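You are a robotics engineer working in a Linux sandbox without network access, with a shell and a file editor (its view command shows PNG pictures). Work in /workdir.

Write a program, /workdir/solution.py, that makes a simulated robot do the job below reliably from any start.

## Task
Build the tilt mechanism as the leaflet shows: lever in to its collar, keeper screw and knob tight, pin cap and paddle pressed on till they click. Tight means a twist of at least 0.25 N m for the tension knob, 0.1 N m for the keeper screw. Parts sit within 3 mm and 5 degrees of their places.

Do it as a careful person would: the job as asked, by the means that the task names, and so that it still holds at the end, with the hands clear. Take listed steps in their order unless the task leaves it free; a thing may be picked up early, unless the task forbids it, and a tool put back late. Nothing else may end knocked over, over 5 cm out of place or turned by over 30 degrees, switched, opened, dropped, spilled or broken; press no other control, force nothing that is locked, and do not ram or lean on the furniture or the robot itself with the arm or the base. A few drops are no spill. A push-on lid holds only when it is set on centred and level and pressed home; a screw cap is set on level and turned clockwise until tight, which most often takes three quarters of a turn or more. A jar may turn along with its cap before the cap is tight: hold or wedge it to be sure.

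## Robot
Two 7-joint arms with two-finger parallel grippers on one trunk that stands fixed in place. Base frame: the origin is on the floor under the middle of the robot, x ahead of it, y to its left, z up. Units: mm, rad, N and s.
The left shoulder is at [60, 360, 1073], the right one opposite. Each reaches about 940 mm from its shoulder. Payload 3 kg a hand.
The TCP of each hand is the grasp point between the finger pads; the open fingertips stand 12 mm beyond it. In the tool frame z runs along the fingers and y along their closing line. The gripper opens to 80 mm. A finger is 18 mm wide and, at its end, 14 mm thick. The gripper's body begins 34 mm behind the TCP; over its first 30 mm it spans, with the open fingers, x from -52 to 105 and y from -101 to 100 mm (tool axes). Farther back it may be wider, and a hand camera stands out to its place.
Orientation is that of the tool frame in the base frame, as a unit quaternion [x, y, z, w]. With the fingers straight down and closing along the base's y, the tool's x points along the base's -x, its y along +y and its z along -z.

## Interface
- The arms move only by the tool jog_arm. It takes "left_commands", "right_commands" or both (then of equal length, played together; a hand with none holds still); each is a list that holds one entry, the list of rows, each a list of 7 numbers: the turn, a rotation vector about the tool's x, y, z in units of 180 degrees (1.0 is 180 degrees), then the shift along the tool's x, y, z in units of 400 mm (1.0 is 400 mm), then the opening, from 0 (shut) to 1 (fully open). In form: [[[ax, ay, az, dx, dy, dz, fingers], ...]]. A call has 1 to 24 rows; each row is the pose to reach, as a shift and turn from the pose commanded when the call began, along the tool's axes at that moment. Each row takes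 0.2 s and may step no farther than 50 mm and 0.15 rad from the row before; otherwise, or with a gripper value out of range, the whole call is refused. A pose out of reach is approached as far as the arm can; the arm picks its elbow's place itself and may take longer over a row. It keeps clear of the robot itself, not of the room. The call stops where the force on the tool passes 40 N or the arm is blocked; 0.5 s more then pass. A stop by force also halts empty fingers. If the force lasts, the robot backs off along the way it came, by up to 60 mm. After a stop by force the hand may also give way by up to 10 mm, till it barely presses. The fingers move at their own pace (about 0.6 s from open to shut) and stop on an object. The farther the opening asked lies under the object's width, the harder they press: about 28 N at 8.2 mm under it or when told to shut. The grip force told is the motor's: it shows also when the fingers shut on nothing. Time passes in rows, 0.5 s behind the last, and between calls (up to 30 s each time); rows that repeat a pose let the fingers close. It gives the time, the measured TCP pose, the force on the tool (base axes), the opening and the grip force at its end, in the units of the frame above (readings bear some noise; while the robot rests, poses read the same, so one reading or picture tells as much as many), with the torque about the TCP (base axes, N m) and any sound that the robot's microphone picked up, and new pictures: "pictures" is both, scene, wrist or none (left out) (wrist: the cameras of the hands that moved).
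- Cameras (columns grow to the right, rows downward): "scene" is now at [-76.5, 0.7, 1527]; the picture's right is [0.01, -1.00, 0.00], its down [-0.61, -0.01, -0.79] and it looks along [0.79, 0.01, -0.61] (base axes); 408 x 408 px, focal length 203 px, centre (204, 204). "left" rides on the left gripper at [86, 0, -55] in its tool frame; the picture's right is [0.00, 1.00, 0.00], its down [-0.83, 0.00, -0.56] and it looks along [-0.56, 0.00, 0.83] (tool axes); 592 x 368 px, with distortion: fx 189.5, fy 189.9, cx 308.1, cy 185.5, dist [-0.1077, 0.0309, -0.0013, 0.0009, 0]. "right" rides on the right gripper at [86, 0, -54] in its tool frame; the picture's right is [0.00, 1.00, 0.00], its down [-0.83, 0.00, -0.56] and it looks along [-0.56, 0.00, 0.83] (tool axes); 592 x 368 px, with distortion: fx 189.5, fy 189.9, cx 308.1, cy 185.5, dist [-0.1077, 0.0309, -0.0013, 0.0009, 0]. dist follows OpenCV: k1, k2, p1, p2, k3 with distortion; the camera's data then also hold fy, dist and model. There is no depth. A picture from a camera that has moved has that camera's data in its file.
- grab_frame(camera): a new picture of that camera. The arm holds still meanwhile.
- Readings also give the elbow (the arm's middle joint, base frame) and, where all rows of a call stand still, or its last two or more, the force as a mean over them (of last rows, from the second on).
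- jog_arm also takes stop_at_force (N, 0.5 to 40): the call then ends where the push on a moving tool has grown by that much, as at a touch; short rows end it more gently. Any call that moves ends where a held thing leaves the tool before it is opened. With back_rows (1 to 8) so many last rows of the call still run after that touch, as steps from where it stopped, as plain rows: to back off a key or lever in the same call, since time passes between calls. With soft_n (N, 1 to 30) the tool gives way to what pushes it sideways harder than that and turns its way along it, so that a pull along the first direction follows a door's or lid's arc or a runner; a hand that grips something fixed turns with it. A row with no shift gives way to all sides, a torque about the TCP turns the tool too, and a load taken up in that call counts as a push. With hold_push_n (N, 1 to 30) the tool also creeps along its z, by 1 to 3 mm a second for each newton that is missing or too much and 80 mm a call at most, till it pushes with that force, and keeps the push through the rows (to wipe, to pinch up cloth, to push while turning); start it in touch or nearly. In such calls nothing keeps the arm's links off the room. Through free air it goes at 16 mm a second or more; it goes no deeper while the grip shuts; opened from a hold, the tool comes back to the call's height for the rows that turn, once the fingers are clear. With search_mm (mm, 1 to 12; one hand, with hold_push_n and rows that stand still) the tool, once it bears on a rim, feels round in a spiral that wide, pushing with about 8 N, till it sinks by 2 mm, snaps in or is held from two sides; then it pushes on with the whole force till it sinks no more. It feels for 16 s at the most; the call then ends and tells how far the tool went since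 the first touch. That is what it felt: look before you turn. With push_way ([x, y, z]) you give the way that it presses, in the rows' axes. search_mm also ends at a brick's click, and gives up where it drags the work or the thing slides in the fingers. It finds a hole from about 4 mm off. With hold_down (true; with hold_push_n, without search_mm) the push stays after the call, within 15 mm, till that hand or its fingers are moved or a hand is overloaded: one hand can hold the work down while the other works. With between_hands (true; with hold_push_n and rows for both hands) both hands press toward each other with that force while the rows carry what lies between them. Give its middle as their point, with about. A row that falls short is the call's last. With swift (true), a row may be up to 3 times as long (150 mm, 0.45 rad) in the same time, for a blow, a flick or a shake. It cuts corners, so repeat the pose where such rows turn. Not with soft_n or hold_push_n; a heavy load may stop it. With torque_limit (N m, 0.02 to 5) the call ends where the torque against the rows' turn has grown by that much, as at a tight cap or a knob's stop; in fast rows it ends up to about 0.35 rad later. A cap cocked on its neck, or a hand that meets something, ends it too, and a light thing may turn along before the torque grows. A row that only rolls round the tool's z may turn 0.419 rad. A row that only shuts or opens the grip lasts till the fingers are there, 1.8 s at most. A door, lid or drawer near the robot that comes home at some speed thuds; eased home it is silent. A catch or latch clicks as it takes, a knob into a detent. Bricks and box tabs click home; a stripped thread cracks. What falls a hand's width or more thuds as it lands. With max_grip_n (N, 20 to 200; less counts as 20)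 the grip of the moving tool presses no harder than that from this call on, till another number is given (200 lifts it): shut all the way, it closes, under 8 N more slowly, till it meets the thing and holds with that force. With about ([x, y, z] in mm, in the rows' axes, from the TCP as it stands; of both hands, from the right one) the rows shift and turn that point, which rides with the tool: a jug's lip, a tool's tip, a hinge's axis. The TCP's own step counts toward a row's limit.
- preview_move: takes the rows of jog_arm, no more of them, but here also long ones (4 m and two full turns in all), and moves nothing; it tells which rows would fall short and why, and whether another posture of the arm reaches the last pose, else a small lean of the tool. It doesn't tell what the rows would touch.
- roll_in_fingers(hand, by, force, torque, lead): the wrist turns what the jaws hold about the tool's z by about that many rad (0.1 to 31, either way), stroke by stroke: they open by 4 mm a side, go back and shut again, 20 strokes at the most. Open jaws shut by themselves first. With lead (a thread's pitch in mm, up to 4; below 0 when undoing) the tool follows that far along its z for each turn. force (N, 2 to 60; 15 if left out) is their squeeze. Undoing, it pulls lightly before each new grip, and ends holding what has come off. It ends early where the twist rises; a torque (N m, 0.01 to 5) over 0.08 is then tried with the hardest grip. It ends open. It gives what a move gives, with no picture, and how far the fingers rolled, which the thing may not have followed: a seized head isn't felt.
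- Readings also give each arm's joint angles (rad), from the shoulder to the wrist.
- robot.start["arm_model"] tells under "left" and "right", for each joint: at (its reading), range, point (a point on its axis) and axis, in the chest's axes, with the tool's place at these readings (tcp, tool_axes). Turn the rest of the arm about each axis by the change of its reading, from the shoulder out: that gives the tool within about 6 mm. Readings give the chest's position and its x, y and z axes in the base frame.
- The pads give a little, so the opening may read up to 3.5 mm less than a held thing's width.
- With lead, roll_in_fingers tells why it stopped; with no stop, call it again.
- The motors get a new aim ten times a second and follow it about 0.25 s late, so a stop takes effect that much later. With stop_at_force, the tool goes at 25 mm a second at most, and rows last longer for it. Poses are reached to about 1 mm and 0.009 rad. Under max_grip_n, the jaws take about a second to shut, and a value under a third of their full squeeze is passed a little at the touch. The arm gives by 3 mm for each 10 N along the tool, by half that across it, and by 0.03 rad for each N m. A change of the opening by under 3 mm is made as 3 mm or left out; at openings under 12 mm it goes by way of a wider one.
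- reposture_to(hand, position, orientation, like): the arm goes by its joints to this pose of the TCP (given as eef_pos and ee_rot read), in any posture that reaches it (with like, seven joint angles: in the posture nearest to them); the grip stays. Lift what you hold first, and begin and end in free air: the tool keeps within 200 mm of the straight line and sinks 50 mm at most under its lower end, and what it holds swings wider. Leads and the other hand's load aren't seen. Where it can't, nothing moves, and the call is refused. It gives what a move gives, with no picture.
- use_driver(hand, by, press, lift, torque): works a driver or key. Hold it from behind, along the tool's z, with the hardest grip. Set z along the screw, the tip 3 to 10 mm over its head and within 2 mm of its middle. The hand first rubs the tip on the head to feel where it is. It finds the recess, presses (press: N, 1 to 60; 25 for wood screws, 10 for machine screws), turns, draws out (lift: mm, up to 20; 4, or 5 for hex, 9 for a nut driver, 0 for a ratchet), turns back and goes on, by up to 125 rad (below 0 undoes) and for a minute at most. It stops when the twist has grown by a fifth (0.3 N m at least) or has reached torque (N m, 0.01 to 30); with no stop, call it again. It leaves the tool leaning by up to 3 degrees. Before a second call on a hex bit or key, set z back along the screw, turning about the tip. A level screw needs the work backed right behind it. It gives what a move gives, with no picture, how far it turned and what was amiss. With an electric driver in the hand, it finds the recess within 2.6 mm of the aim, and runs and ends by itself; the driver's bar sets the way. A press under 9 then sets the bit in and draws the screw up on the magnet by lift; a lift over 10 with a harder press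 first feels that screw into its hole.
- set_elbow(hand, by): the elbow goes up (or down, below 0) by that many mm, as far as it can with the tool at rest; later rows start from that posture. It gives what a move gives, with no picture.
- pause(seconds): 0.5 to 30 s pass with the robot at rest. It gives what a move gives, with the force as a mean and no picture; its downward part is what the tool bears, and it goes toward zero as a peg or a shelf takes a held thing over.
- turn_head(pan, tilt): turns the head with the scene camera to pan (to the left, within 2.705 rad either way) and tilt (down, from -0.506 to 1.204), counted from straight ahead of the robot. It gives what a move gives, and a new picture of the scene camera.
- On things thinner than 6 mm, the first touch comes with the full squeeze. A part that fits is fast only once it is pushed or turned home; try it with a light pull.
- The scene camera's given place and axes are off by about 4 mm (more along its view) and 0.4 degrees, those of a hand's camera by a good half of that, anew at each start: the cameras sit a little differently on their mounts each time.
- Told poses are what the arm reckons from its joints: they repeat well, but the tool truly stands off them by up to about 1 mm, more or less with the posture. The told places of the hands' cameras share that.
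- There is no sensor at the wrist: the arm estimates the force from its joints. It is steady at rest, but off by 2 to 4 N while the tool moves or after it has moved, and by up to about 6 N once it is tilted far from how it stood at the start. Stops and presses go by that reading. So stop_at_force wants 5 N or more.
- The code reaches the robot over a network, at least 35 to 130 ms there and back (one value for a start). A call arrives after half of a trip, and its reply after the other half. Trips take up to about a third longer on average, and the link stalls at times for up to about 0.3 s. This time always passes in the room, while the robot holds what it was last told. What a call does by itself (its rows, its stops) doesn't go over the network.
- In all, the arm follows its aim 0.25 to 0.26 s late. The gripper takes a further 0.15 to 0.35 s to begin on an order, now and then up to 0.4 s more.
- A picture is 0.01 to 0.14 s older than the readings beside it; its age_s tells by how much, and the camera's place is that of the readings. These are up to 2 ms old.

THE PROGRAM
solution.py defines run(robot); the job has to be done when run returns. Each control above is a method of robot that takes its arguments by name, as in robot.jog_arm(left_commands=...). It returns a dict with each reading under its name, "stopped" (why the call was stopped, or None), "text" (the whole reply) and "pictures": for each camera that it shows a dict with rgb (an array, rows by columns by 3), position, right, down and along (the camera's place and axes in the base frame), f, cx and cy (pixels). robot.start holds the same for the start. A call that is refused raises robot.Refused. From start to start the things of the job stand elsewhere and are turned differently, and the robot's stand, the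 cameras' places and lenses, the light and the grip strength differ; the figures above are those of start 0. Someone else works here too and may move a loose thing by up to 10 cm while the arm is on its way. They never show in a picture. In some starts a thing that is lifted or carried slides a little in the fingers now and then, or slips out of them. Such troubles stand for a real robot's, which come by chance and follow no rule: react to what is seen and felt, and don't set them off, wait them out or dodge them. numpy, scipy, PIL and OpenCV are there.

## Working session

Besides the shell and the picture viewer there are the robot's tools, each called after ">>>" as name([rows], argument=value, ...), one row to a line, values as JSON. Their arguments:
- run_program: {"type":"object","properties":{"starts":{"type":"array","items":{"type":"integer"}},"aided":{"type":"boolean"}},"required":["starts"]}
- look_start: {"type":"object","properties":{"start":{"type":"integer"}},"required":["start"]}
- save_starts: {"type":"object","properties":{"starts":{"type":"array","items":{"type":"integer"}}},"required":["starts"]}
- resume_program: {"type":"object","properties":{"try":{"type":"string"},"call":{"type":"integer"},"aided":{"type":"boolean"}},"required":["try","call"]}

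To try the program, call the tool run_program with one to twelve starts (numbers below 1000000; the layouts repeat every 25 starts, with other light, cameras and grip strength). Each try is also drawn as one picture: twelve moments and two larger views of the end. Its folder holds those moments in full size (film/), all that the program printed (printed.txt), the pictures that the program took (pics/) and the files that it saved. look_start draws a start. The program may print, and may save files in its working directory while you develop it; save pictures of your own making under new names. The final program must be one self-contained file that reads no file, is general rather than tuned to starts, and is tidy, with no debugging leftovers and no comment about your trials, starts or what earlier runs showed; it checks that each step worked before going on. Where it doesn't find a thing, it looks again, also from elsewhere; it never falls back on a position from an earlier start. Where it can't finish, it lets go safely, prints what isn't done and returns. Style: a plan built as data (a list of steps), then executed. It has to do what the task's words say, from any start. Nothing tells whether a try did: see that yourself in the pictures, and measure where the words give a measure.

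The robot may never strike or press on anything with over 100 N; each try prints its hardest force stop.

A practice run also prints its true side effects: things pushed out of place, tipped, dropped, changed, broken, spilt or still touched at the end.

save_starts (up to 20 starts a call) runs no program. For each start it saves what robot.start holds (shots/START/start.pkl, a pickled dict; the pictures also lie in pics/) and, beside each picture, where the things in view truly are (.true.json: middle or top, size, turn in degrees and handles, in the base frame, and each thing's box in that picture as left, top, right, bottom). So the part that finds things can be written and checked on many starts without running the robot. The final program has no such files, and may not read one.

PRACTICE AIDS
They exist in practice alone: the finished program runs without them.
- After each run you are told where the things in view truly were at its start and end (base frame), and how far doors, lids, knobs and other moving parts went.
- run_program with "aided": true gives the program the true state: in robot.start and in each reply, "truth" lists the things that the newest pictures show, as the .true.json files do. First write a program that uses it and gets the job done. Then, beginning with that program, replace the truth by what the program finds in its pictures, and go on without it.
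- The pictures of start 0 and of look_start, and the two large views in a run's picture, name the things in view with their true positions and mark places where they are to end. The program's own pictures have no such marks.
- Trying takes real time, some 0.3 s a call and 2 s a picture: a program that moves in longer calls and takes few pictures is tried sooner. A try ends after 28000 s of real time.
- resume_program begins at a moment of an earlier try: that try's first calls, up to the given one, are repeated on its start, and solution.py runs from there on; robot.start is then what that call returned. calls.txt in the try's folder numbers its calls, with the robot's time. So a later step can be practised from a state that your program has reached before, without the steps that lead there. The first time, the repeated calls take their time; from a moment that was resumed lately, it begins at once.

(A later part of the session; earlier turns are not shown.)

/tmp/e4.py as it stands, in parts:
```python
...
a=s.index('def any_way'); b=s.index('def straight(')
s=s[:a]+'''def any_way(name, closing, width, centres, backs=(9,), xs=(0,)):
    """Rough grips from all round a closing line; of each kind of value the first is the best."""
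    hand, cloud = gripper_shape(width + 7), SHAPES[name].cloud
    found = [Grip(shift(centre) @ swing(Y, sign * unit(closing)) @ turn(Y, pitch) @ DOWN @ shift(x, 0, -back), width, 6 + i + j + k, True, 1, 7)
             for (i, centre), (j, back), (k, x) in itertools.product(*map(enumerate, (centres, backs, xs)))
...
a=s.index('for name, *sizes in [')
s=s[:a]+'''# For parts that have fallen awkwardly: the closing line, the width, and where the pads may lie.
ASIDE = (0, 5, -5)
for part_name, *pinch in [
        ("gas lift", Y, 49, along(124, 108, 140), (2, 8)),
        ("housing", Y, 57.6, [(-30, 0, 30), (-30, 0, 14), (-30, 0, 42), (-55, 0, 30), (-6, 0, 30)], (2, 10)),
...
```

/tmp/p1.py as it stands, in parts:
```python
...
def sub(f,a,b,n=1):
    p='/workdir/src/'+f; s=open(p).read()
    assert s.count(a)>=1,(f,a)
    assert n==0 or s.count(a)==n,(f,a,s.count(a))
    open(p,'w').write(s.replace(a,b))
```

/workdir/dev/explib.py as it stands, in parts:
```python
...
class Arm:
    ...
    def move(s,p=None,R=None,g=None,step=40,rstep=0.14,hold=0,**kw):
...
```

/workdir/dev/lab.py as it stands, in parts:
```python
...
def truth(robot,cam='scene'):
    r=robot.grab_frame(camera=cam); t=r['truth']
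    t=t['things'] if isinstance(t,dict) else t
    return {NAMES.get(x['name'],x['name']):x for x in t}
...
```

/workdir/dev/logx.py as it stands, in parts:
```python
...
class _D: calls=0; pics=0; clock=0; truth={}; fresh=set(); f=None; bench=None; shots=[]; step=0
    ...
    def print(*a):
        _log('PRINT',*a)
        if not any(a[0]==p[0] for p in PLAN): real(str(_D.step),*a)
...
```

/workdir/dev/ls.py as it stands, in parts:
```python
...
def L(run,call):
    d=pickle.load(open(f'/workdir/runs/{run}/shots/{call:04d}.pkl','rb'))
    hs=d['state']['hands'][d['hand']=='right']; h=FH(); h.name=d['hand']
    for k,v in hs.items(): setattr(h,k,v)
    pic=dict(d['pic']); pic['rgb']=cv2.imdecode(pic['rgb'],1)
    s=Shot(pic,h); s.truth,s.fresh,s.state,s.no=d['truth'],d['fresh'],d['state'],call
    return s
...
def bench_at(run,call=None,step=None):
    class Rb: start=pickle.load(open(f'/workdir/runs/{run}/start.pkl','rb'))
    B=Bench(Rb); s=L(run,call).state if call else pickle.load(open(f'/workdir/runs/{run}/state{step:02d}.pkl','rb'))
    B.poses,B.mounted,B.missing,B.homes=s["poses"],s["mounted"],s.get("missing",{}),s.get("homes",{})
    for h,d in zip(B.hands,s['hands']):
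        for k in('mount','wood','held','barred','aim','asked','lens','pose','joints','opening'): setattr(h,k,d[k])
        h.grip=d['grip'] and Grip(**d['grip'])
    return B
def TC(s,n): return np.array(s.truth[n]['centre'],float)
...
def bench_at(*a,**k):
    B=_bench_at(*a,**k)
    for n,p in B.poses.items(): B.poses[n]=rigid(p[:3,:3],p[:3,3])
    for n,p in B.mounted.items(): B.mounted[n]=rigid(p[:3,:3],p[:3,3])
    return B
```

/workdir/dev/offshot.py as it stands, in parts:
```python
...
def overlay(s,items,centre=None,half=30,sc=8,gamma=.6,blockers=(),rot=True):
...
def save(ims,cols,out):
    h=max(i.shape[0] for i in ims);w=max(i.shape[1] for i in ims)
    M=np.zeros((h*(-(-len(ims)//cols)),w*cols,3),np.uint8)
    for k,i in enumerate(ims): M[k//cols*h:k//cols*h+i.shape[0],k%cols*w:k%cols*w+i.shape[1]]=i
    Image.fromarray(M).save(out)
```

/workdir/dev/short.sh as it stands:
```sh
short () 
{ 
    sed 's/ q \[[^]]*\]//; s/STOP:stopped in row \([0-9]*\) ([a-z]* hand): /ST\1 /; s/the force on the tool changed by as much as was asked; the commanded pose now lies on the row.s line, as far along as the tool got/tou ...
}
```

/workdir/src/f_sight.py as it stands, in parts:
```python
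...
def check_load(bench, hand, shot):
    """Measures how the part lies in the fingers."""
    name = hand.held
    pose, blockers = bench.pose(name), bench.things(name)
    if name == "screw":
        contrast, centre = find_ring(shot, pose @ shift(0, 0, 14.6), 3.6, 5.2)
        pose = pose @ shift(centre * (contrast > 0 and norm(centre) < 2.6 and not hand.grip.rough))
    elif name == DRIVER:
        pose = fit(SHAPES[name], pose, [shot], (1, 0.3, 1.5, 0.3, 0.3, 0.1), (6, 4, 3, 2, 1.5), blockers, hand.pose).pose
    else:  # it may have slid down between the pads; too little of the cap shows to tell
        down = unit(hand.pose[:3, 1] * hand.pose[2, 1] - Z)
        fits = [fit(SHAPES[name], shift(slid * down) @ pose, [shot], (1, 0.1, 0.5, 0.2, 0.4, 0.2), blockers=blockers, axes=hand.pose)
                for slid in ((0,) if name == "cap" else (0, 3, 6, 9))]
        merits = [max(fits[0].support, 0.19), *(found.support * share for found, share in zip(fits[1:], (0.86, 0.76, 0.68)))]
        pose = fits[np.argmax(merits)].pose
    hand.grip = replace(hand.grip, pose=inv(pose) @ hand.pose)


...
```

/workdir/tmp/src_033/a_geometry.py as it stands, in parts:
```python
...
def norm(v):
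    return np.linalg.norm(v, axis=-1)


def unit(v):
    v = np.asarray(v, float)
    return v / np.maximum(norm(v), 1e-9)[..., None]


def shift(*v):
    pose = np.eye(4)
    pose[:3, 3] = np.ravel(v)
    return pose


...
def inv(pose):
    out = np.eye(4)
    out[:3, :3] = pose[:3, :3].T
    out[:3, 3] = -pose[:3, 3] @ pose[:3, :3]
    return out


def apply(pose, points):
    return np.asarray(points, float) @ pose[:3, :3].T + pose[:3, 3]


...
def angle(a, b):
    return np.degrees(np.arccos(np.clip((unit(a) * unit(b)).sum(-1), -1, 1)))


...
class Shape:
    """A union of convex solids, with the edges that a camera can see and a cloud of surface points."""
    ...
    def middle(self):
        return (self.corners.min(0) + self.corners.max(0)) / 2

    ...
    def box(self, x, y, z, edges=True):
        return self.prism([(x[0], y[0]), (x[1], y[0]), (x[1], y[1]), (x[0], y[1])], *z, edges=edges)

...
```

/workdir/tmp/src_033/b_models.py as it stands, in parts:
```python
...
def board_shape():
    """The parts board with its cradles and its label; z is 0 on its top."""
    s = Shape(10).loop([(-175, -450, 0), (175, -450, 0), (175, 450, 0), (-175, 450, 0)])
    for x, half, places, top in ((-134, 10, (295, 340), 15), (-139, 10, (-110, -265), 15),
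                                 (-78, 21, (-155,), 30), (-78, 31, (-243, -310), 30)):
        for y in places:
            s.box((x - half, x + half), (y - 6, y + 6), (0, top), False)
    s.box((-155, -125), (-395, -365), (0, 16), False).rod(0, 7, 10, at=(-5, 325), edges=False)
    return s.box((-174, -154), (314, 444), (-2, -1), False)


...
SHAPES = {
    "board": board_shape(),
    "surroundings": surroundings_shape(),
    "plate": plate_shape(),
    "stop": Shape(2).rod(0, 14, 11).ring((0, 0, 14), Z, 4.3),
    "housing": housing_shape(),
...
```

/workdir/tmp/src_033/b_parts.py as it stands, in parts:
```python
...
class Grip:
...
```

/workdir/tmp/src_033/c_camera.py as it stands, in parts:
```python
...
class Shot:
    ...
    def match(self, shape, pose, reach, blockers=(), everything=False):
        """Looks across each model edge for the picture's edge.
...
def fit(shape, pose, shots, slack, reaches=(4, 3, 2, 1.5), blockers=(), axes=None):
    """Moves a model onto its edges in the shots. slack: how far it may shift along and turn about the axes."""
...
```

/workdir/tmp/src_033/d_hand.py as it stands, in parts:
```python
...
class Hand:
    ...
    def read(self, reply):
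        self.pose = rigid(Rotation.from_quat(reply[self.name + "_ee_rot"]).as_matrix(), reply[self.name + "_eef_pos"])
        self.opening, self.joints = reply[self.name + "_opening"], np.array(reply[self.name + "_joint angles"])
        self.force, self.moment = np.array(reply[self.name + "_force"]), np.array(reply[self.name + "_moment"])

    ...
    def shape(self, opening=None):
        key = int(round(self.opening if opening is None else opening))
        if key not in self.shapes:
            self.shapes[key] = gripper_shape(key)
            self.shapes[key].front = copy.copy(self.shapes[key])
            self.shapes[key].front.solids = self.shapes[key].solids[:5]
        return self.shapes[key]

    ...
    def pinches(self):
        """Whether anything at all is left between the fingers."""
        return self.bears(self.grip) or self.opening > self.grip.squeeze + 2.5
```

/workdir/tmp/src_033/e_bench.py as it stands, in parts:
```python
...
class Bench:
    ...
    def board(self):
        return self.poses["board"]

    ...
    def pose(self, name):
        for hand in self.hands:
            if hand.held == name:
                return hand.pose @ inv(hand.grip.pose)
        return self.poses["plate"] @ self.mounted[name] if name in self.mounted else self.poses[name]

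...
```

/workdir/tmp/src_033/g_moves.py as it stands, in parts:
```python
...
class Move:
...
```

```bash
cd /workdir; . dev/short.sh; awk '/STEP 17 mount/{c++} c>=3' runs/038_start34/log.txt | grep -v "LOOK\|view>" | grep "PICK\|pick>pick>feel\|refit" | short 170 | head -40; cat > /tmp/a.py <<'E'
exec(open('/workdir/dev/ls.py').read())
ims=[]
for c in (559,568,599,614):
    s=L('038_start34',c); im=np.asarray(s.rgb if hasattr(s,'rgb') else s.pic['rgb'])
    ims.append(im)
im=np.vstack([np.hstack(ims[:2]),np.hstack(ims[2:])]).astype(np.uint8)
Image.fromarray(im).save('/workdir/tmp/a.png')
B=bench_at('038_start34',614); print(B.board.round(1)); print(s.truth['gas lift'])
E
python3 /tmp/a.py; sed -n 1,60p src/c_camera.py
```

```text
 624 1545.1   PICK gas lift right grip 0 w 49 lean 15 cost 1.7 to [670.1, 107.3, 821.0]
 628 1550.6   FIT refit gas lift shots [628] sup 0.35 n 56 moved [-0.9, -0.1, 0.0] turned [0.0, 0.0, -0.0] err[-1.1, 0.4, -0.9] tilt 90
 629 1553.3 r {right: 9, saf: 6} p [678.0, -211.8, 783.5] z [0.26, 0.01, -0.97] F [0.8, 0.5, 2.2] op 60.5   fetch>pick>pick>feel
 630 1554.8 r {right: 4, saf: 6} p [678.8, -211.2, 775.0] z [0.26, 0.0, -0.97] F [-1.4, -0.4, 2.6] op 60.8   fetch>pick>pick>feel
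 633 1566.1 r {right: 10, saf: 12} p [667.3, -211.6, 822.9] z [0.26, 0.01, -0.97] F [0.5, 1.9, 1.7] op 60.5   fetch>pick>pick>feel
 641 1581.3   PICK gas lift right grip 0 w 49 lean 15 cost 2.1 to [671.2, 107.5, 821.0]
 645 1587.0   FIT refit gas lift shots [645] sup 0.35 n 56 moved [-0.2, 0.0, 0.0] turned [0.0, 0.0, -0.8] err[-0.4, 0.7, 0.0] tilt 90
 646 1589.7 r {right: 9, saf: 6} p [686.9, -211.3, 784.2] z [-0.25, 0.01, -0.97] F [4.1, 0.5, 2.0] op 61.0   fetch>pick>pick>feel
 647 1591.2 r {right: 4, saf: 6} p [686.8, -211.4, 777.4] z [-0.25, 0.01, -0.97] F [8.2, 0.3, 3.1] op 61.3   fetch>pick>pick>feel
 648 1593.8 r {right: 10, saf: 12} p [696.0, -211.4, 822.4] z [-0.26, 0.01, -0.97] F [2.2, -0.1, 0.7] op 60.5   fetch>pick>pick>feel
 655 1607.2   PICK gas lift right grip 1 w 49 lean 0 cost 2.8 to [670.9, 107.0, 821.0]
 659 1612.3   FIT refit gas lift shots [659] sup 0.29 n 40 moved [-0.2, -1.1, 0.0] turned [-0.0, 0.0, -0.4] err[0.9, -0.7, 0.1] tilt 90
 660 1615.2 r {right: 10, saf: 6} p [685.6, -212.6, 783.7] z [-0.0, 0.01, -1.0] F [-0.6, 2.4, 2.2] op 60.5   fetch>pick>pick>feel
 661 1616.7 r {right: 4, saf: 6} p [685.8, -212.5, 782.5] z [-0.0, 0.01, -1.0] F [0.7, 2.0, 2.9] op 60.5 ST4 touch  fetch>pick>pick>feel
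 662 1619.3 r {right: 10, saf: 12} p [685.1, -212.3, 832.2] z [-0.0, 0.01, -1.0] F [3.5, 1.5, 1.8] op 60.5   fetch>pick>pick>feel
[[  1.   -0.   -0.  760.4]
 [  0.    1.    0.   48.5]
 [  0.   -0.    1.  749. ]
 [  0.    0.    0.    1. ]]
{'name': 'short gas lift', 'centre': [681.0, -184.0, 777.0], 'size': [50.0, 49.0, 200.0], 'yaw': 0.0, 'tilt': 90, 'foot_top_z': [747.0, 806.0]}


# ---------------------------------------------------------------- pictures and edge fitting

def camera_pose(picture):
    return rigid(np.column_stack([picture["right"], picture["down"], picture["along"]]), picture["position"])


class Shot:
    """One picture of a hand's camera, with where it was taken from."""

    def __init__(self, picture, hand):
        self.rgb = np.asarray(picture["rgb"], np.float32)
        self.smooth = cv2.GaussianBlur(self.rgb, (0, 0), 0.6)
        self.focal = np.array([picture["f"], picture["fy"]])
        self.centre = np.array([picture["cx"], picture["cy"]])
        self.dist = np.array(picture["dist"], float)
        self.told, self.hand, self.tool, self.opening = camera_pose(picture), hand, hand.pose, hand.opening
        self.blockers = [(hand.shape(), hand.pose)]

    @property
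    def camera(self):
        return self.told @ twist(self.hand.mount)

    @cached_property
    def tone(self):
        return cv2.GaussianBlur(np.log(self.rgb.mean(2) + 15), (0, 0), 1)

    @cached_property
    def grain(self):
        """The cosine and sine of twice the direction of the short edges, fading where they are faint."""
        x, y = (cv2.Sobel(np.log(self.smooth + 15), -1, *order, scale=1 / 8) for order in ((1, 0), (0, 1)))
        grain = np.dstack([(y * y - x * x).mean(2), -2 * (x * y).mean(2)]) / ((x * x + y * y).mean(2, keepdims=True) + 0.03 ** 2)
        half = np.arctan2(grain[..., 1], grain[..., 0]) / 2
        pixels, along = np.indices(half.shape[::-1]).T, np.dstack([np.cos(half), np.sin(half)])
        goes_on = np.min([(self.sample(grain, pixels + k * along) * unit(grain)).sum(2) for k in (-15, 15)], 0)
        return np.float32(grain * ramp(goes_on, 0.3, 0.1)[..., None])

    def _distort(self, x, y):
        k1, k2, p1, p2, k3 = self.dist
        r2 = np.minimum(x * x + y * y, 5)
        k = 1 + r2 * (k1 + r2 * (k2 + r2 * k3))
        return np.stack([x * k + 2 * p1 * x * y + p2 * (r2 + 2 * x * x), y * k + p1 * (r2 + 2 * y * y) + 2 * p2 * x * y], -1)

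    def project(self, points):
        c = apply(inv(self.camera), points)
        depth = np.maximum(c[..., 2], 1e-3)
        return self._distort(c[..., 0] / depth, c[..., 1] / depth) * self.focal + self.centre

    def rays(self, pixels):
        goal = (np.asarray(pixels, float) - self.centre) / self.focal
        xy = goal.copy()
        for _ in range(12):
            xy += goal - self._distort(xy[..., 0], xy[..., 1])
        return unit(np.concatenate([xy, np.ones_like(xy[..., :1])], -1) @ self.camera[:3, :3].T)

    def sees(self, points, blockers=(), margin=1.2):
        """Which points lie inside the picture and behind none of the blockers."""
        u, v = self.project(points).T
        seen = (u > 4) & (v > 4) & (u < self.rgb.shape[1] - 5) & (v < self.rgb.shape[0] - 5)
```

View /workdir/tmp/a.png

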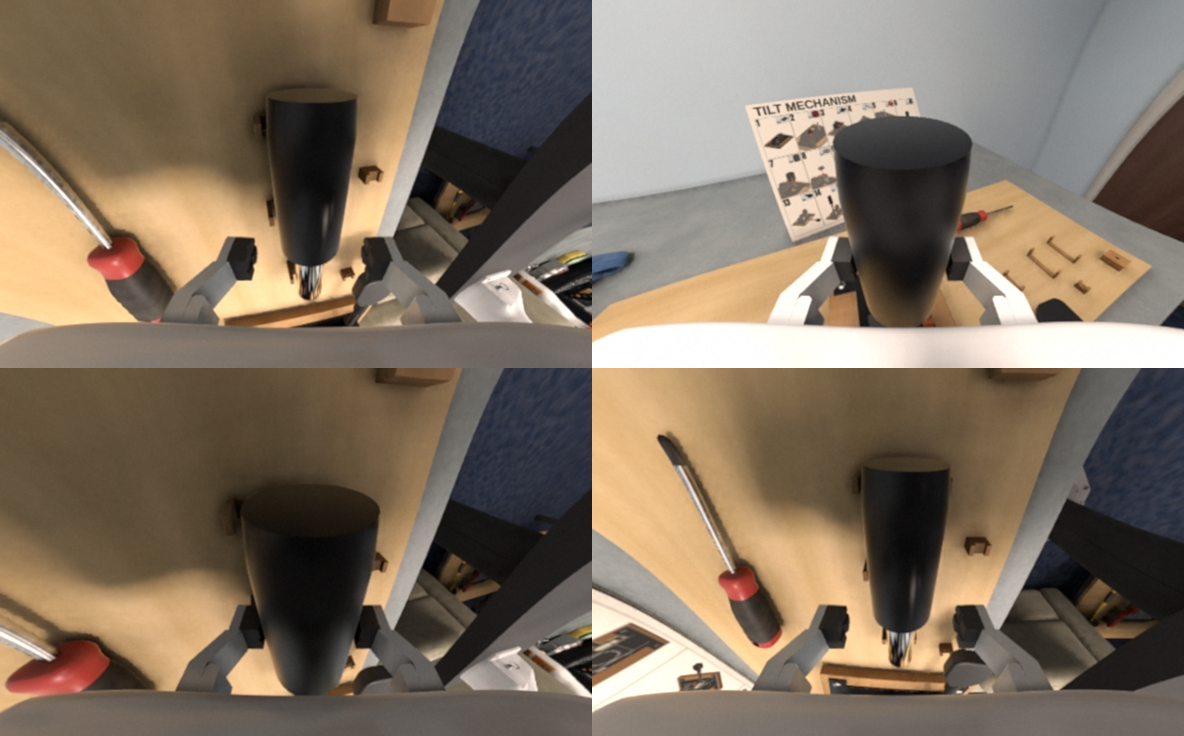

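```bash
cd /workdir; . dev/short.sh; grep -E "^ *(630|631|632|633|647) " runs/038_start34/log.txt | short 170; sed -n '/def overlay/,/^def [a-z]*(.*/p' dev/offshot.py | head -30; sed -n '/^def fit/,/^def calibrate/p' src/c_camera.py
```

```text
 630 1554.8 r {right: 4, saf: 6} p [678.8, -211.2, 775.0] z [0.26, 0.0, -0.97] F [-1.4, -0.4, 2.6] op 60.8   fetch>pick>pick>feel
 631 1560.8 r {right: 3} p [678.4, -211.4, 777.7] z [0.24, 0.01, -0.97] F [-3.7, -1.2, 7.6] op 55.2   fetch>pick>pick>fingers
 632 1563.4 r {right: 3} p [678.4, -211.5, 779.8] z [0.22, 0.01, -0.98] F [1.6, 0.3, 4.1] op 60.5   fetch>pick>pick>fingers
 633 1566.1 r {right: 10, saf: 12} p [667.3, -211.6, 822.9] z [0.26, 0.01, -0.97] F [0.5, 1.9, 1.7] op 60.5   fetch>pick>pick>feel
 633 1566.1 TROUBLE the right hand did not get hold of the gas lift fetch>pick>pick
 633 1566.1 PRINT   trouble: the right hand did not get hold of the gas lift
 633 1566.1 PRINT stand the gas lift in the socket
 633 1566.1 ==== STEP -1 resume cpu 70
 633 1566.1 ==== STEP 17 mount gas lift cpu 70
 647 1591.2 r {right: 4, saf: 6} p [686.8, -211.4, 777.4] z [-0.25, 0.01, -0.97] F [8.2, 0.3, 3.1] op 61.3   fetch>pick>pick>feel
def overlay(s,items,centre=None,half=30,sc=8,gamma=.6,blockers=(),rot=True):
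    if centre is None: x0=y0=0; H,W=s.rgb.shape[:2]
    else:
        c=s.project(np.array([centre],float))[0]; x0,y0=int(c[0])-half,int(c[1])-half; H=W=2*half
    M=np.array([[sc,0,-(x0-.5)*sc-.5],[0,sc,-(y0-.5)*sc-.5]],float)
    im=cv2.warpAffine((255*(s.rgb/255)**gamma).astype(np.uint8),M,(int(W*sc),int(H*sc)),flags=cv2.INTER_CUBIC)
    for k,(sh,p) in enumerate(items):
        _,px,_=s.outline(sh,p,blockers)
        for q in np.clip(np.nan_to_num(px@M[:,:2].T+M[:,2]),-9999,9999): cv2.circle(im,(int(round(q[0])),int(round(q[1]))),1 if sc>3 else 0,[(0,255,0),(255,0,255),(0,255,255),(255,255,0)][k%4],-1)
    return im[::-1,::-1].copy() if rot else im
def save(ims,cols,out):
def fit(shape, pose, shots, slack, reaches=(4, 3, 2, 1.5), blockers=(), axes=None):
    """Moves a model onto its edges in the shots. slack: how far it may shift along and turn about the axes."""
    axes = shift(apply(pose, shape.corners.mean(0))) if axes is None else axes
    delta, now = np.zeros(6), pose
    for reach in reaches:
        points, gains, offsets, weights = map(np.concatenate, zip(*(s.match(shape, now, reach, blockers) for s in shots)))
        jacobian = leverage(points, gains, axes @ shift(delta[:3]))
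        step = robust_step(jacobian, offsets, weights, slack, delta, reach)
        delta = delta + step
        now = axes @ twist(delta) @ inv(axes) @ pose
    support = (weights * np.exp(-((offsets - jacobian @ step) / 0.7) ** 2)).sum() / max(len(weights), 1)
    return Fit(rigid(now[:3, :3], now[:3, 3]), support, len(weights))


def find_pads(hand, shots):
    """A first value of how the camera sits on its mount, from where the dark pads show."""
    grid = np.arange(-5, 5.1, 0.5)
    trials = np.array([(x, y, z) for z in np.arange(-4.5, 4.6, 1.5) for x in grid for y in grid])
    merit = np.zeros(len(trials))
    hand.mount = np.zeros(6)
    for shot in shots:
        points, pixels, normals = shot.outline(pad_marks(shot.opening), shot.tool, everything=True)
        middles = np.outer(np.sign(apply(inv(shot.tool), points)[:, 1]), (0, shot.opening / 2 + 4, 0)) + Z
        normals = normals * np.sign(((pixels - shot.project(apply(shot.tool, middles))) * normals).sum(1))[:, None]
        moved = shot.project(points - (trials @ shot.camera[:3, :3].T)[:, None])
        merit += np.tanh(2 * (shot.sample(shot.tone, moved + normals) - shot.sample(shot.tone, moved - normals))).mean(1)
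    hand.mount[:3] = trials[merit.argmax()]


def calibrate(hand, shots, plate=None):
```

```bash
cd /workdir; cat > /tmp/a.py <<'E'
exec(open('/workdir/dev/ls.py').read())
ims=[]
for c in (553,555,608,610):
    s=L('038_start34',c); B=bench_at('038_start34',c)
    gl=B.poses.get('gas lift',B.missing.get('gas lift'))
    ims.append(overlay(s,[(Shape(2).box((-78-31,-78+31),(-249,-237),(0,30)).box((-78-31,-78+31),(-316,-304),(0,30)),B.board)],centre=apply(B.board,(-78,-260,15)),half=70,sc=4))
save(ims,2,'/workdir/tmp/a.png')
E
python3 /tmp/a.py 2>&1 | tail -3; ls runs/038_start34/shots | awk -F. '$1>550 && $1<612' | tr '\n' ' '
```

```text
0551.pkl 0553.pkl 0555.pkl 0559.pkl 0568.pkl 0599.pkl 0606.pkl 0608.pkl 0610.pkl 
```

View /workdir/tmp/a.png

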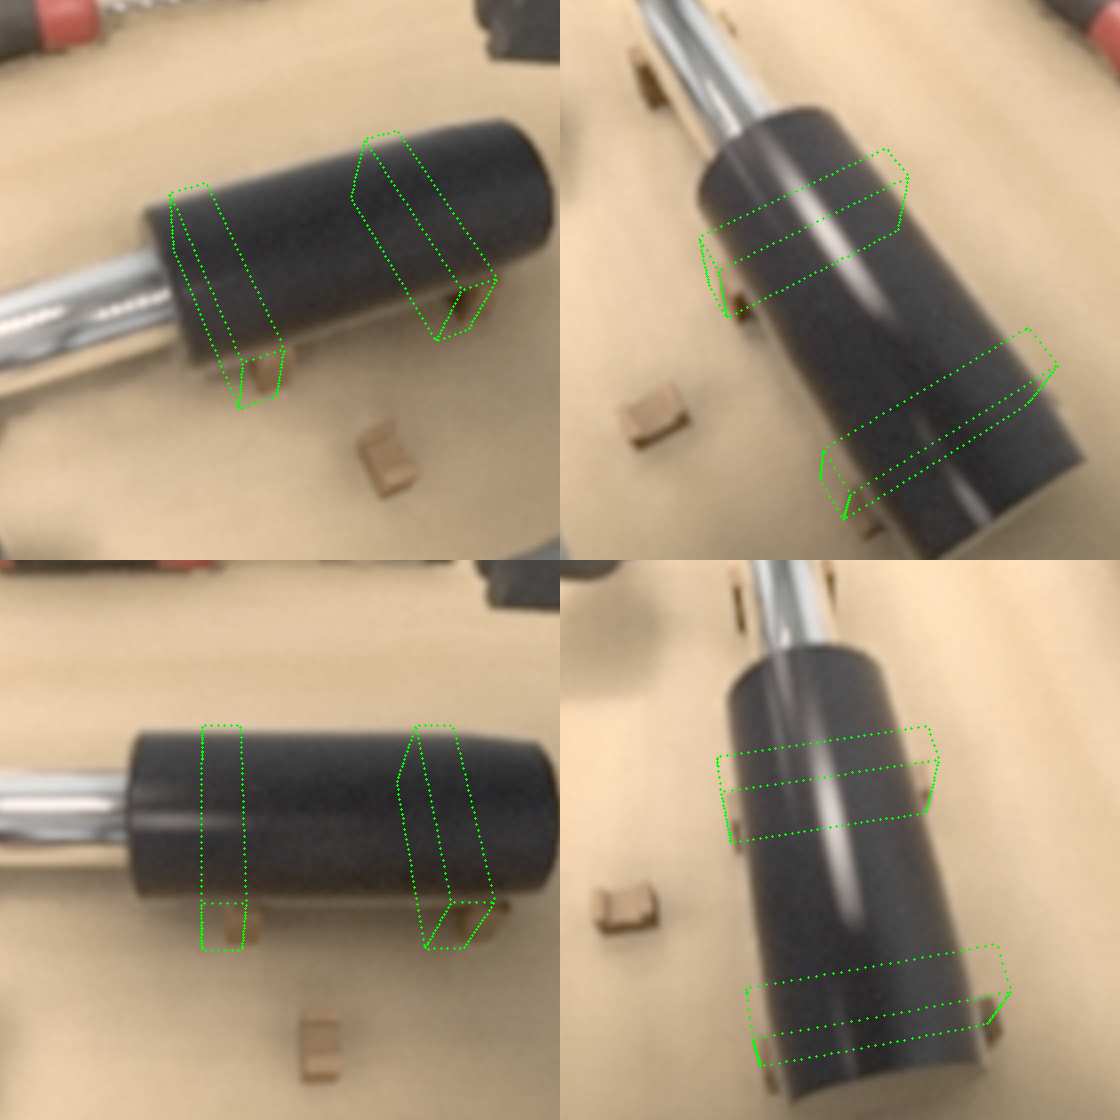

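```bash
cd /workdir; cat > /tmp/a.py <<'E'
import re,glob,collections,numpy as np
st=collections.defaultdict(list)
for f in sorted(glob.glob('/workdir/runs/03[0-8]_start*/log.txt')):
    for l in open(f):
        m=re.match(r' *(\d+) .*LOAD (.*) moved (\[.*?\]) err(\[.*?\])(.*)',l)
        if m and 'STALE' not in m[5]:
            e=np.array(eval(m[4])); st[m[2]].append((f.split('/')[3],int(m[1]),eval(m[3]),e,m[5]))
for n,v in st.items():
    E=np.array([x[3] for x in v]); med=np.median(E,0)
    print(n,len(v),'median',med.round(1),'mad',np.median(abs(E-med),0).round(1))
    for r,c,mv,e,t in v:
        if np.linalg.norm(e-med)>3 or np.linalg.norm(mv)>3: print('    ',r,c,'moved',mv,'err',e.tolist(),t)
E
python3 /tmp/a.py | grep -v "^     030" | cut -c1-120 | head -120
```

```text
plate 48 median [0.3 0.  0.3] mad [0.2 0.4 0.3]
     031_start0 33 moved [1.3, -0.2, -4.2] err [0.1, 0.1, 0.1]  dyaw -0.0 tilt 0
     031_start10 92 moved [-0.6, 0.1, 0.1] err [0.3, -1.2, 19.0]  dyaw 0.1 tilt 0
     031_start2 33 moved [0.0, -0.1, -4.3] err [0.6, 0.5, 0.1]  dyaw -0.2 tilt 0
     031_start4 51 moved [0.4, -0.0, -4.2] err [0.3, -0.5, 0.4]  dyaw 0.3 tilt 0
     031_start5 35 moved [-1.8, 0.5, -6.2] err [2.0, 0.5, -1.0]  dyaw -0.4 tilt 2
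     031_start8 33 moved [-0.3, 0.2, -0.5] err [-11.0, 2.1, 1.4]  dyaw 0.1 tilt 3
     032_start17 36 moved [0.1, -0.0, -4.6] err [0.2, -0.2, 0.1]  dyaw -0.3 tilt 1
     032_start18 34 moved [-0.0, -0.0, -4.4] err [0.3, 0.4, 0.1]  dyaw 0.1 tilt 0
     032_start2 33 moved [0.3, -0.2, -4.4] err [0.3, 0.7, 0.5]  dyaw -0.5 tilt 0
     032_start4 56 moved [0.4, -0.1, -4.4] err [0.9, 0.3, 0.8]  dyaw 0.1 tilt 0
     032_start5 35 moved [-1.4, 0.3, -6.3] err [2.4, 1.4, -0.9]  dyaw -0.5 tilt 2
     033_start10 111 moved [-1.1, 0.2, -5.9] err [0.1, -0.4, 0.2]  dyaw -0.4 tilt 0
     033_start12 54 moved [1.0, -0.1, -3.7] err [0.7, -0.4, -0.5]  dyaw 0.2 tilt 0
     033_start14 51 moved [0.8, -0.2, -3.0] err [-0.2, -0.5, -0.0]  dyaw -0.2 tilt 0
     033_start18 33 moved [0.6, -0.1, -4.2] err [-0.3, 0.5, 0.2]  dyaw 0.1 tilt 0
     033_start3 35 moved [-0.9, 0.2, -4.4] err [0.8, 0.2, 0.3]  dyaw -0.3 tilt 1
     033_start4 56 moved [0.2, 0.1, -4.2] err [1.0, 0.2, 0.6]  dyaw 0.2 tilt 0
     038_start26 33 moved [0.4, -0.1, -4.2] err [-0.1, -0.5, 0.6]  dyaw 0.2 tilt 0
     038_start28 35 moved [-1.5, 0.2, -4.5] err [0.2, -0.2, -0.0]  dyaw 0.4 tilt 0
     038_start29 56 moved [0.5, -0.1, -4.3] err [1.4, -0.7, 1.2]  dyaw 0.1 tilt 0
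     038_start30 35 moved [-1.6, 0.5, -6.6] err [0.5, -0.9, 0.3]  dyaw 0.4 tilt 2
     038_start31 33 moved [0.7, -0.2, -3.3] err [-0.2, 0.1, 0.8]  dyaw 0.0 tilt 0
     038_start33 33 moved [0.1, -0.2, -0.2] err [-9.4, 1.4, 1.8]  dyaw -0.1 tilt 1
stop 64 median [ 0.4 -0.2  0. ] mad [0.5 0.6 0.2]
     033_start4 39 moved [0.8, 0.2, -3.0] err [3.4, 0.6, -2.8]  tilt 1
     038_start32 72 moved [0.2, -0.1, 0.2] err [-70.8, 13.7, 19.9]  tilt 0
housing 50 median [0.4 0.  0.5] mad [0.5 0.6 0.3]
     031_start1 97 moved [0.0, 0.2, -0.1] err [-1.4, -12.9, 11.8]  dyaw -1.3 tilt 20
     031_start1 127 moved [0.0, 0.4, 0.1] err [-0.2, -11.7, 11.3]  dyaw -2.4 tilt 21
pin 44 median [0.  0.3 0.2] mad [0.8 0.4 0.4]
     032_start4 164 moved [0.0, -0.1, 0.0] err [0.6, -8.6, 0.1]  tilt 93
cap 52 median [-0.2 -0.4 -0.4] mad [0.6 0.5 0.8]
     033_start15 245 moved [0.6, -1.4, -3.2] err [-0.8, -0.8, -3.4]  tilt 90
     038_start30 180 moved [-0.0, -0.0, -0.0] err [-1.1, 0.7, -3.3]  tilt 90
spring 34 median [ 0.2 -0.3 -0.3] mad [0.4 0.5 0.2]
     032_start13 225 moved [0.0, 0.0, 0.0] err [-0.8, 2.8, -1.0]  tilt 0
     038_start34 244 moved [0.3, -0.2, -2.9] err [0.8, -0.5, -3.4]  tilt 0
sleeve 52 median [0.5 0.3 0. ] mad [0.6 0.6 0.4]
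     031_start9 250 moved [0.3, 0.1, 0.1] err [2.9, 1.3, -2.5]  tilt 9
     033_start11 344 moved [0.6, -0.0, 0.2] err [3.3, -0.4, -2.6]  tilt 6
     038_start29 300 moved [0.1, 0.0, 0.1] err [1.4, 0.5, 21.3]  tilt 0
     038_start34 267 moved [1.0, -0.0, 0.3] err [2.9, -0.6, -3.6]  tilt 8
washer 33 median [ 0.4 -0.1  0.5] mad [0.5 0.4 0.4]
     033_start14 467 moved [-0.6, 0.3, -0.2] err [-3.0, 0.6, -6.9]  tilt 22
knob 47 median [ 0.1 -0.1  0.3] mad [0.4 0.4 0.3]
     038_start28 302 moved [0.1, 0.0, -0.0] err [2.7, -0.4, 17.0]  tilt 11
lever 41 median [-0.3  0.2  0.2] mad [0.7 1.1 0.3]
     032_start15 348 moved [-0.2, -0.0, -0.0] err [0.9, 2.1, -2.2]  tilt 101
     032_start15 371 moved [-0.4, 0.1, -0.2] err [2.4, 0.6, -6.2]  tilt 92
     032_start15 401 moved [0.2, 0.0, -0.1] err [-1.2, -1.3, -9.0]  tilt 82
     032_start15 436 moved [-0.4, 0.1, -0.2] err [2.4, -0.1, -6.6]  tilt 92
     032_start15 466 moved [0.2, 0.2, -0.2] err [-1.4, -1.1, -7.6]  tilt 83
     032_start15 490 moved [-0.4, 0.1, -0.2] err [3.0, -1.3, -5.3]  tilt 92
     032_start15 520 moved [0.2, 0.1, -0.2] err [-0.5, -0.2, -7.3]  tilt 84
keeper 34 median [-0.6  0.2  0.5] mad [0.7 0.8 0.2]
     031_start9 400 moved [-0.4, -2.3, -1.0] err [-0.7, -3.1, 0.5]  dyaw 0.0 tilt 0
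     032_start18 421 moved [-0.1, -1.0, -0.6] err [-1.8, -2.4, 4.8]  dyaw 0.4 tilt 1
     032_start18 451 moved [-0.0, 0.1, -3.1] err [-2.2, 1.7, 1.2]  dyaw 0.5 tilt 0
screw 57 median [-0.5 -0.1  0.1] mad [0.6 1.  0.8]
     031_start10 459 moved [0.0, 0.0, 0.0] err [1.8, 4.9, 1.3]  tilt 69
     031_start4 427 moved [0.0, -0.0, 0.0] err [1.8, -0.3, 3.8]  tilt 108
     032_start19 380 moved [3.0, 0.3, 0.0] err [3.1, 0.6, -1.1]  tilt 9
     032_start19 411 moved [-0.3, -0.7, -2.9] err [-0.1, -0.2, -5.4]  tilt 75
     032_start19 438 moved [3.0, 0.3, 0.0] err [2.9, 0.2, -0.8]  tilt 8
     032_start19 469 moved [-0.3, -0.7, -2.9] err [-0.2, 0.1, -5.6]  tilt 75
     032_start4 434 moved [0.0, 0.0, 0.0] err [0.6, 1.4, 2.8]  tilt 119
     033_start18 509 moved [0.0, 0.0, -0.0] err [-2.8, 1.2, -3.7]  tilt 38
     038_start30 386 moved [0.0, 0.0, 0.0] err [-1.2, 3.7, -1.1]  tilt 89
     038_start35 445 moved [0.0, -0.0, 0.0] err [-3.8, 8.8, -0.9]  tilt 83
     038_start35 470 moved [2.5, 0.2, -0.0] err [3.1, -1.7, 2.2]  tilt 4
     038_start35 500 moved [0.1, -0.5, -2.2] err [0.4, -5.3, -4.6]  tilt 76
     038_start35 528 moved [2.2, 0.5, -0.0] err [2.6, -1.0, 2.7]  tilt 4
     038_start35 558 moved [0.0, 0.0, 0.0] err [-0.4, -3.9, -1.6]  tilt 76
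screwdriver 94 median [ 1.5  1.  -2.4] mad [1.5 1.7 1.1]
     031_start0 465 moved [-1.1, -3.1, -0.3] err [2.3, 0.8, -5.2]  tilt 33
     031_start0 476 moved [0.0, 0.1, 0.4] err [1.0, -3.9, -1.4]  tilt 1
     031_start1 460 moved [-0.1, -0.1, -0.1] err [-1.6, -1.5, -2.9]  tilt 36
     031_start2 381 moved [0.4, -0.1, 0.2] err [-0.2, -2.2, -3.0]  tilt 35
     031_start2 506 moved [0.4, 0.1, 0.2] err [33.3, 27.6, 8.6]  tilt 29
     031_start2 508 moved [0.1, -0.0, 0.1] err [33.3, 27.1, 8.6]  tilt 29
     031_start5 457 moved [0.1, -0.7, 0.4] err [-1.8, -1.2, -2.0]  tilt 35
     031_start5 534 moved [0.1, -0.8, 2.2] err [8.8, 2.5, -3.5]  tilt 33
     031_start5 546 moved [-0.0, 0.0, 1.3] err [5.7, 0.4, -1.2]  tilt 0
     031_start6 501 moved [-0.4, -0.5, 2.1] err [3.9, 1.0, 0.0]  tilt 8
     031_start7 466 moved [0.5, -0.3, -0.3] err [-3.1, -2.2, -2.6]  tilt 35
     031_start7 518 moved [-0.9, -1.1, 0.0] err [0.3, 5.0, -1.2]  tilt 33
     031_start7 529 moved [0.5, -0.3, 1.3] err [1.3, 5.1, -0.9]  tilt 1
     031_start9 455 moved [0.3, -0.2, -0.2] err [-1.4, -3.6, -3.5]  tilt 35
     032_start13 473 moved [-0.4, -1.5, 1.5] err [-2.0, 2.2, -1.7]  tilt 33
     032_start17 469 moved [0.0, -0.2, 0.2] err [1.1, -2.2, -2.2]  tilt 2
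     032_start19 522 moved [0.4, -1.0, 1.1] err [0.7, 5.1, -1.7]  tilt 34
     032_start19 551 moved [-0.3, -1.6, 0.6] err [3.0, 1.7, -5.1]  tilt 33
     032_start2 416 moved [-0.1, -1.3, -0.0] err [3.7, 2.1, -5.2]  tilt 34
     032_start2 427 moved [-0.2, -0.3, 0.4] err [3.1, -3.6, -3.9]  tilt 2
     033_start11 720 moved [0.0, 0.9, -0.6] err [-0.4, -3.9, 5.4]  tilt 138
     033_start11 733 moved [0.6, -1.4, 1.0] err [-0.8, -6.1, 4.4]  tilt 137
     033_start11 759 moved [-0.3, -0.6, 0.4] err [3.1, -3.5, 3.0]  tilt 139
     033_start11 770 moved [0.1, -0.1, 0.5] err [0.4, -2.2, 5.2]  tilt 168
     033_start14 669 moved [-0.2, -1.5, 1.7] err [-0.7, 2.9, -1.4]  tilt 34
     033_start14 710 moved [0.0, 0.5, -0.4] err [0.4, -1.1, 5.2]  tilt 44
     033_start14 723 moved [-0.3, 0.5, -0.5] err [-0.3, -0.1, 5.3]  tilt 45
     033_start14 743 moved [-0.2, 0.0, 0.0] err [1.0, -1.1, 7.6]  tilt 42
     033_start14 754 moved [-0.4, -0.2, 0.8] err [-0.5, 3.7, 6.4]  tilt 11
     033_start14 780 moved [0.0, -1.2, 0.8] err [-0.7, 3.3, -2.2]  tilt 33
     033_start14 854 moved [-0.4, -0.5, -1.5] err [5.1, 2.6, -5.3]  tilt 32
     033_start18 578 moved [-0.6, -1.5, 1.4] err [-0.9, 3.8, -1.3]  tilt 34
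     033_start18 623 moved [0.0, -0.1, 0.1] err [3.8, -2.3, 1.5]  tilt 91
     033_start18 636 moved [0.7, 0.4, -0.7] err [3.0, -3.3, 0.8]  tilt 90
     033_start18 692 moved [0.6, -1.5, 1.3] err [4.1, 5.9, 3.4]  tilt 90
     033_start18 703 moved [-0.1, 0.1, -0.9] err [3.5, 7.4, 0.7]  tilt 93
     038_start25 457 moved [-0.4, -2.4, 1.2] err [4.3, 1.3, -4.9]  tilt 32
     038_start26 441 moved [-0.3, -0.3, -0.1] err [5.5, 2.5, -4.1]  tilt 33
     038_start26 452 moved [-0.1, -0.0, 0.1] err [2.8, -2.8, -3.4]  tilt 1
     038_start27 566 moved [0.0, -0.7, 0.8] err [3.6, -2.0, 3.2]  tilt 91
     038_start27 579 moved [-0.2, 0.2, 0.0] err [2.2, -3.3, 2.5]  tilt 92
     038_start27 646 moved [-0.3, 1.1, 0.9] err [3.3, 1.5, 0.8]  tilt 91
     038_start27 658 moved [-0.0, 0.1, 0.1] err [2.1, -0.7, 5.4]  tilt 100
     038_start28 429 moved [-0.2, -1.2, 1.2] err [1.3, 5.3, -1.7]  tilt 33
     038_start28 545 moved [-0.2, 0.1, 0.8] err [3.2, 3.5, -6.1]  tilt 31
```

```bash
cd /workdir
cat > dev/ld.py <<'E'
"""offline test of check_load with synthetic slides"""
import sys,re,collections
exec(open('/workdir/dev/ls.py').read())
cases=collections.defaultdict(list)
for f in sorted(glob.glob('/workdir/runs/03[1238]_start*/log.txt')):
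    for l in open(f):
        m=re.match(r' *(\d+) .*LOAD (.*) moved (\[.*?\]) err(\[.*?\])(.*)',l)
        if m and 'STALE' not in m[5]: cases[m[2]].append((f.split('/')[3],int(m[1])))
rng=np.random.default_rng(0)
def prep(r,c):
    s=L(r,c); B=bench_at(r,c); h=getattr(B,s.hand.name); d=s.state['hands'][h.name=='right']
    h.move=Move(0,h,h.held,Grip(**d['move'][0]),d['move'][1],None); s.hand=h
    s.blockers.append((h.other.shape(),h.other.pose))
    return s,B,h
for name in sys.argv[2:]:
    res=[]
    for r,c in cases[name][-int(sys.argv[1]):]:
        s,B,h=prep(r,c); g0=h.grip; T=TC(s,name); e0=B.middle(name)-T
        row=[]
        d1=unit(h.pose[:3,1]*h.pose[2,1]-Z); first=h.move.source@h.move.grip.pose
        d0=h.pose[:3,:3]@(first[:3,:3].T@unit(first[:3,1]*first[2,1]-Z))
        for a,b in ((0,0),(rng.uniform(3,8),0),(0,rng.uniform(3,8)),(rng.uniform(2,6),rng.uniform(2,6))):
            h.grip=g0
            if a or b: h.grip=replace(g0,pose=inv(shift(-a*d1-b*d0)@B.pose(name))@h.pose)
            check_load(B,h,s); row.append(norm(B.middle(name)-T))
        res.append([norm(e0)]+row)
        if norm(e0)>3 or row[0]>2.5: print('   ',r,c,'prior',e0.round(1),'->',round(row[0],1))
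    R=np.array(res); good=R[R[:,0]<3]
    print(name,len(good),'median',np.median(good,0).round(1),'share>2.5',(good>2.5).mean(0).round(2),flush=True)
E
export OMP_NUM_THREADS=1; cat dev/base.py | head; (time python3 dev/ld.py 24 "gas lift" paddle lever pin keeper) > tmp/a.txt 2>&1 & (python3 dev/ld.py 24 stop housing spring sleeve washer knob) > tmp/b.txt 2>&1; wait; cat tmp/a.txt tmp/b.txt
```

```text
"""offline helpers: exec(open('dev/base.py').read())"""
import glob,json,pickle,os,re,time,sys
exec(''.join(open(f).read() for f in sorted(glob.glob('/workdir/src/*.py'))))
np.set_printoptions(precision=1,suppress=True,linewidth=170)
NAMES={'mechanism plate':'plate','rubber stop':'stop','rocker housing':'housing','pivot pin':'pin','tension spring':'spring','spring sleeve':'sleeve','spring washer':'washer','height lever':'lever','lever keeper':'keeper','short gas lift':'gas lift','pin cap':'cap','tension knob':'knob','height paddle':'paddle','cross screwdriver':'screwdriver','keeper screw':'screw'}
def offtruth(st):
    t={}
    for f in glob.glob(f'/workdir/shots/{st}/pics/*.true.json'):
        for x in json.load(open(f))['things']: t[NAMES.get(x['name'],x['name'])]=x
    for f in glob.glob(f'/workdir/runs/026_start{st}/survey.pkl'):
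    031_start0 548 prior [ 2.8 -1.6  0.4] -> 3.4
    031_start7 615 prior [ 1.  -2.1 -1. ] -> 3.2
    038_start34 568 prior [-8.   2.5  5.9] -> 10.2
    038_start34 599 prior [ 1.5 -6.6  8.3] -> 8.3
gas lift 20 median [1.6 1.5 1.6 5.8 4.8] share>2.5 [0.1 0.1 0.1 0.9 0.8]
paddle 22 median [1.3 1.2 1.3 1.4 1.3] share>2.5 [0.1 0.  0.1 0.1 0.2]
    032_start15 490 prior [ 2.9 -1.4 -5.3] -> 6.2
    032_start15 520 prior [-0.5 -0.2 -7.3] -> 7.3
lever 22 median [1.4 1.6 2.8 2.1 2.1] share>2.5 [0.  0.  0.6 0.4 0.4]
pin 24 median [1.6 1.4 1.9 1.8 2. ] share>2.5 [0.  0.  0.4 0.3 0.4]
    032_start18 421 prior [-1.7 -1.4  5.4] -> 3.2
    032_start18 451 prior [-2.2  1.6  4.3] -> 3.0
    038_start27 394 prior [-0.7 -2.3  0.6] -> 2.8
keeper 22 median [1.3 1.5 1.5 1.7 1.7] share>2.5 [0.2 0.1 0.2 0.2 0.3]

real	0m23.731s
user	0m23.240s
sys	0m0.199s
    033_start4 39 prior [2.6 0.4 0.2] -> 4.5
    038_start29 39 prior [3.2 0.5 0.2] -> 2.9
    038_start32 72 prior [-71.   13.8  19.7] -> 74.8
stop 22 median [0.9 1.  1.4 1.3 1.8] share>2.5 [0.1 0.1 0.2 0.2 0.4]
housing 24 median [1.2 1.3 1.4 1.4 1.3] share>2.5 [0.1 0.  0.  0.  0. ]
    032_start13 225 prior [-0.8  2.8 -1. ] -> 3.1
    032_start19 209 prior [-1.2 -0.9 -0.1] -> 2.8
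    038_start29 277 prior [ 1.  -2.7  0.3] -> 3.2
    038_start34 244 prior [ 0.5 -0.3 -0.5] -> 3.5
spring 23 median [1.  1.  1.4 1.6 1.7] share>2.5 [0.  0.1 0.2 0.3 0.3]
    033_start11 344 prior [ 2.7 -0.4 -2.8] -> 4.2
    033_start14 369 prior [ 2.3 -1.8 -0.1] -> 2.7
    038_start29 300 prior [ 1.3  0.5 21.3] -> 21.4
    038_start34 267 prior [ 1.9 -0.6 -3.8] -> 4.6
sleeve 21 median [1.1 1.  1.5 2.  1.8] share>2.5 [0.1 0.1 0.3 0.2 0.3]
    033_start14 467 prior [-2.4  0.3 -6.7] -> 7.5
washer 23 median [1.  0.9 1.5 1.6 1.7] share>2.5 [0.  0.  0.  0.  0.1]
    038_start28 302 prior [ 2.7 -0.4 17. ] -> 17.2
knob 23 median [0.9 0.9 4.8 1.9 7.2] share>2.5 [0.  0.  0.6 0.4 0.8]
```

```bash
cd /workdir; ls /tmp/p1.py && cat /tmp/p1.py; cat > /tmp/e.py <<'E'
exec(open('/tmp/p1.py').read())
sub('f_sight.py','''    else:  # it may have slid down between the pads; too little of the cap shows to tell
        down = unit(hand.pose[:3, 1] * hand.pose[2, 1] - Z)
        fits = [fit(SHAPES[name], shift(slid * down) @ pose, [shot], (1, 0.1, 0.5, 0.2, 0.4, 0.2), blockers=blockers, axes=hand.pose)
                for slid in ((0,) if name == "cap" else (0, 3, 6, 9))]
        merits = [max(fits[0].support, 0.19), *(found.support * share for found, share in zip(fits[1:], (0.86, 0.76, 0.68)))]
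        pose = fits[np.argmax(merits)].pose
''','''    else:  # it may have slid down between the pads, now or as it was lifted; too little of the cap shows to tell
        now, first = (hand.pose[:3, :3] @ unit(-tool[2, :3] * (1, 0, 1)) for tool in (hand.pose, hand.move.source @ hand.move.grip.pose))
        slides = [a * first + b * now for a in ((0, 3, 6, 9) if angle(first, now) > 45 else (0,)) for b in (0, 3, 6, 9)]
        fits = [fit(SHAPES[name], shift(slide) @ pose, [shot], (1, 0.1, 0.5, 0.2, 0.4, 0.2), blockers=blockers, axes=hand.pose)
                for slide in slides[:1 if name == "cap" else None]]
        merits = [max(fits[0].support, 0.19), *(found.support / (1 + norm(slide) / 19) for found, slide in zip(fits[1:], slides[1:]))]
        pose = fits[np.argmax(merits)].pose
''')
sub('b_models.py','(-78, 31, (-243, -310), 30)','(-78, 31, (-248, -316), 30)')
E
python3 /tmp/e.py; export OMP_NUM_THREADS=1; (python3 dev/ld.py 24 "gas lift" paddle lever) > tmp/a.txt 2>&1 & (python3 dev/ld.py 24 pin keeper) > tmp/b.txt 2>&1; wait; cat tmp/a.txt tmp/b.txt
```

```text
/tmp/p1.py
import re
def sub(f,a,b,n=1):
    p='/workdir/src/'+f; s=open(p).read()
    assert s.count(a)>=1,(f,a)
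    assert n==0 or s.count(a)==n,(f,a,s.count(a))
    open(p,'w').write(s.replace(a,b))
    031_start0 548 prior [ 2.8 -1.6  0.4] -> 3.4
    031_start7 615 prior [ 1.  -2.1 -1. ] -> 3.2
    031_start9 588 prior [ 0.4 -2.2  1.8] -> 4.6
    038_start26 524 prior [ 1.4 -0.6  1. ] -> 4.6
    038_start33 584 prior [0.1 0.2 0.3] -> 3.4
    038_start34 568 prior [-8.   2.5  5.9] -> 5.1
    038_start34 599 prior [ 1.5 -6.6  8.3] -> 8.3
gas lift 20 median [1.6 1.7 1.9 3.6 2.5] share>2.5 [0.1 0.2 0.2 0.7 0.5]
paddle 22 median [1.3 1.2 1.3 1.4 1.3] share>2.5 [0.1 0.  0.1 0.1 0.2]
    032_start15 490 prior [ 2.9 -1.4 -5.3] -> 6.2
    032_start15 520 prior [-0.5 -0.2 -7.3] -> 7.3
lever 22 median [1.4 1.6 2.8 2.1 2.1] share>2.5 [0.  0.  0.6 0.4 0.4]
pin 24 median [1.6 1.4 1.9 1.9 2. ] share>2.5 [0.  0.  0.4 0.3 0.3]
    032_start18 421 prior [-1.7 -1.4  5.4] -> 3.2
    032_start18 451 prior [-2.2  1.6  4.3] -> 3.0
    038_start27 394 prior [-0.7 -2.3  0.6] -> 2.8
keeper 22 median [1.3 1.5 2.  1.6 1.8] share>2.5 [0.2 0.1 0.2 0.2 0.3]
```

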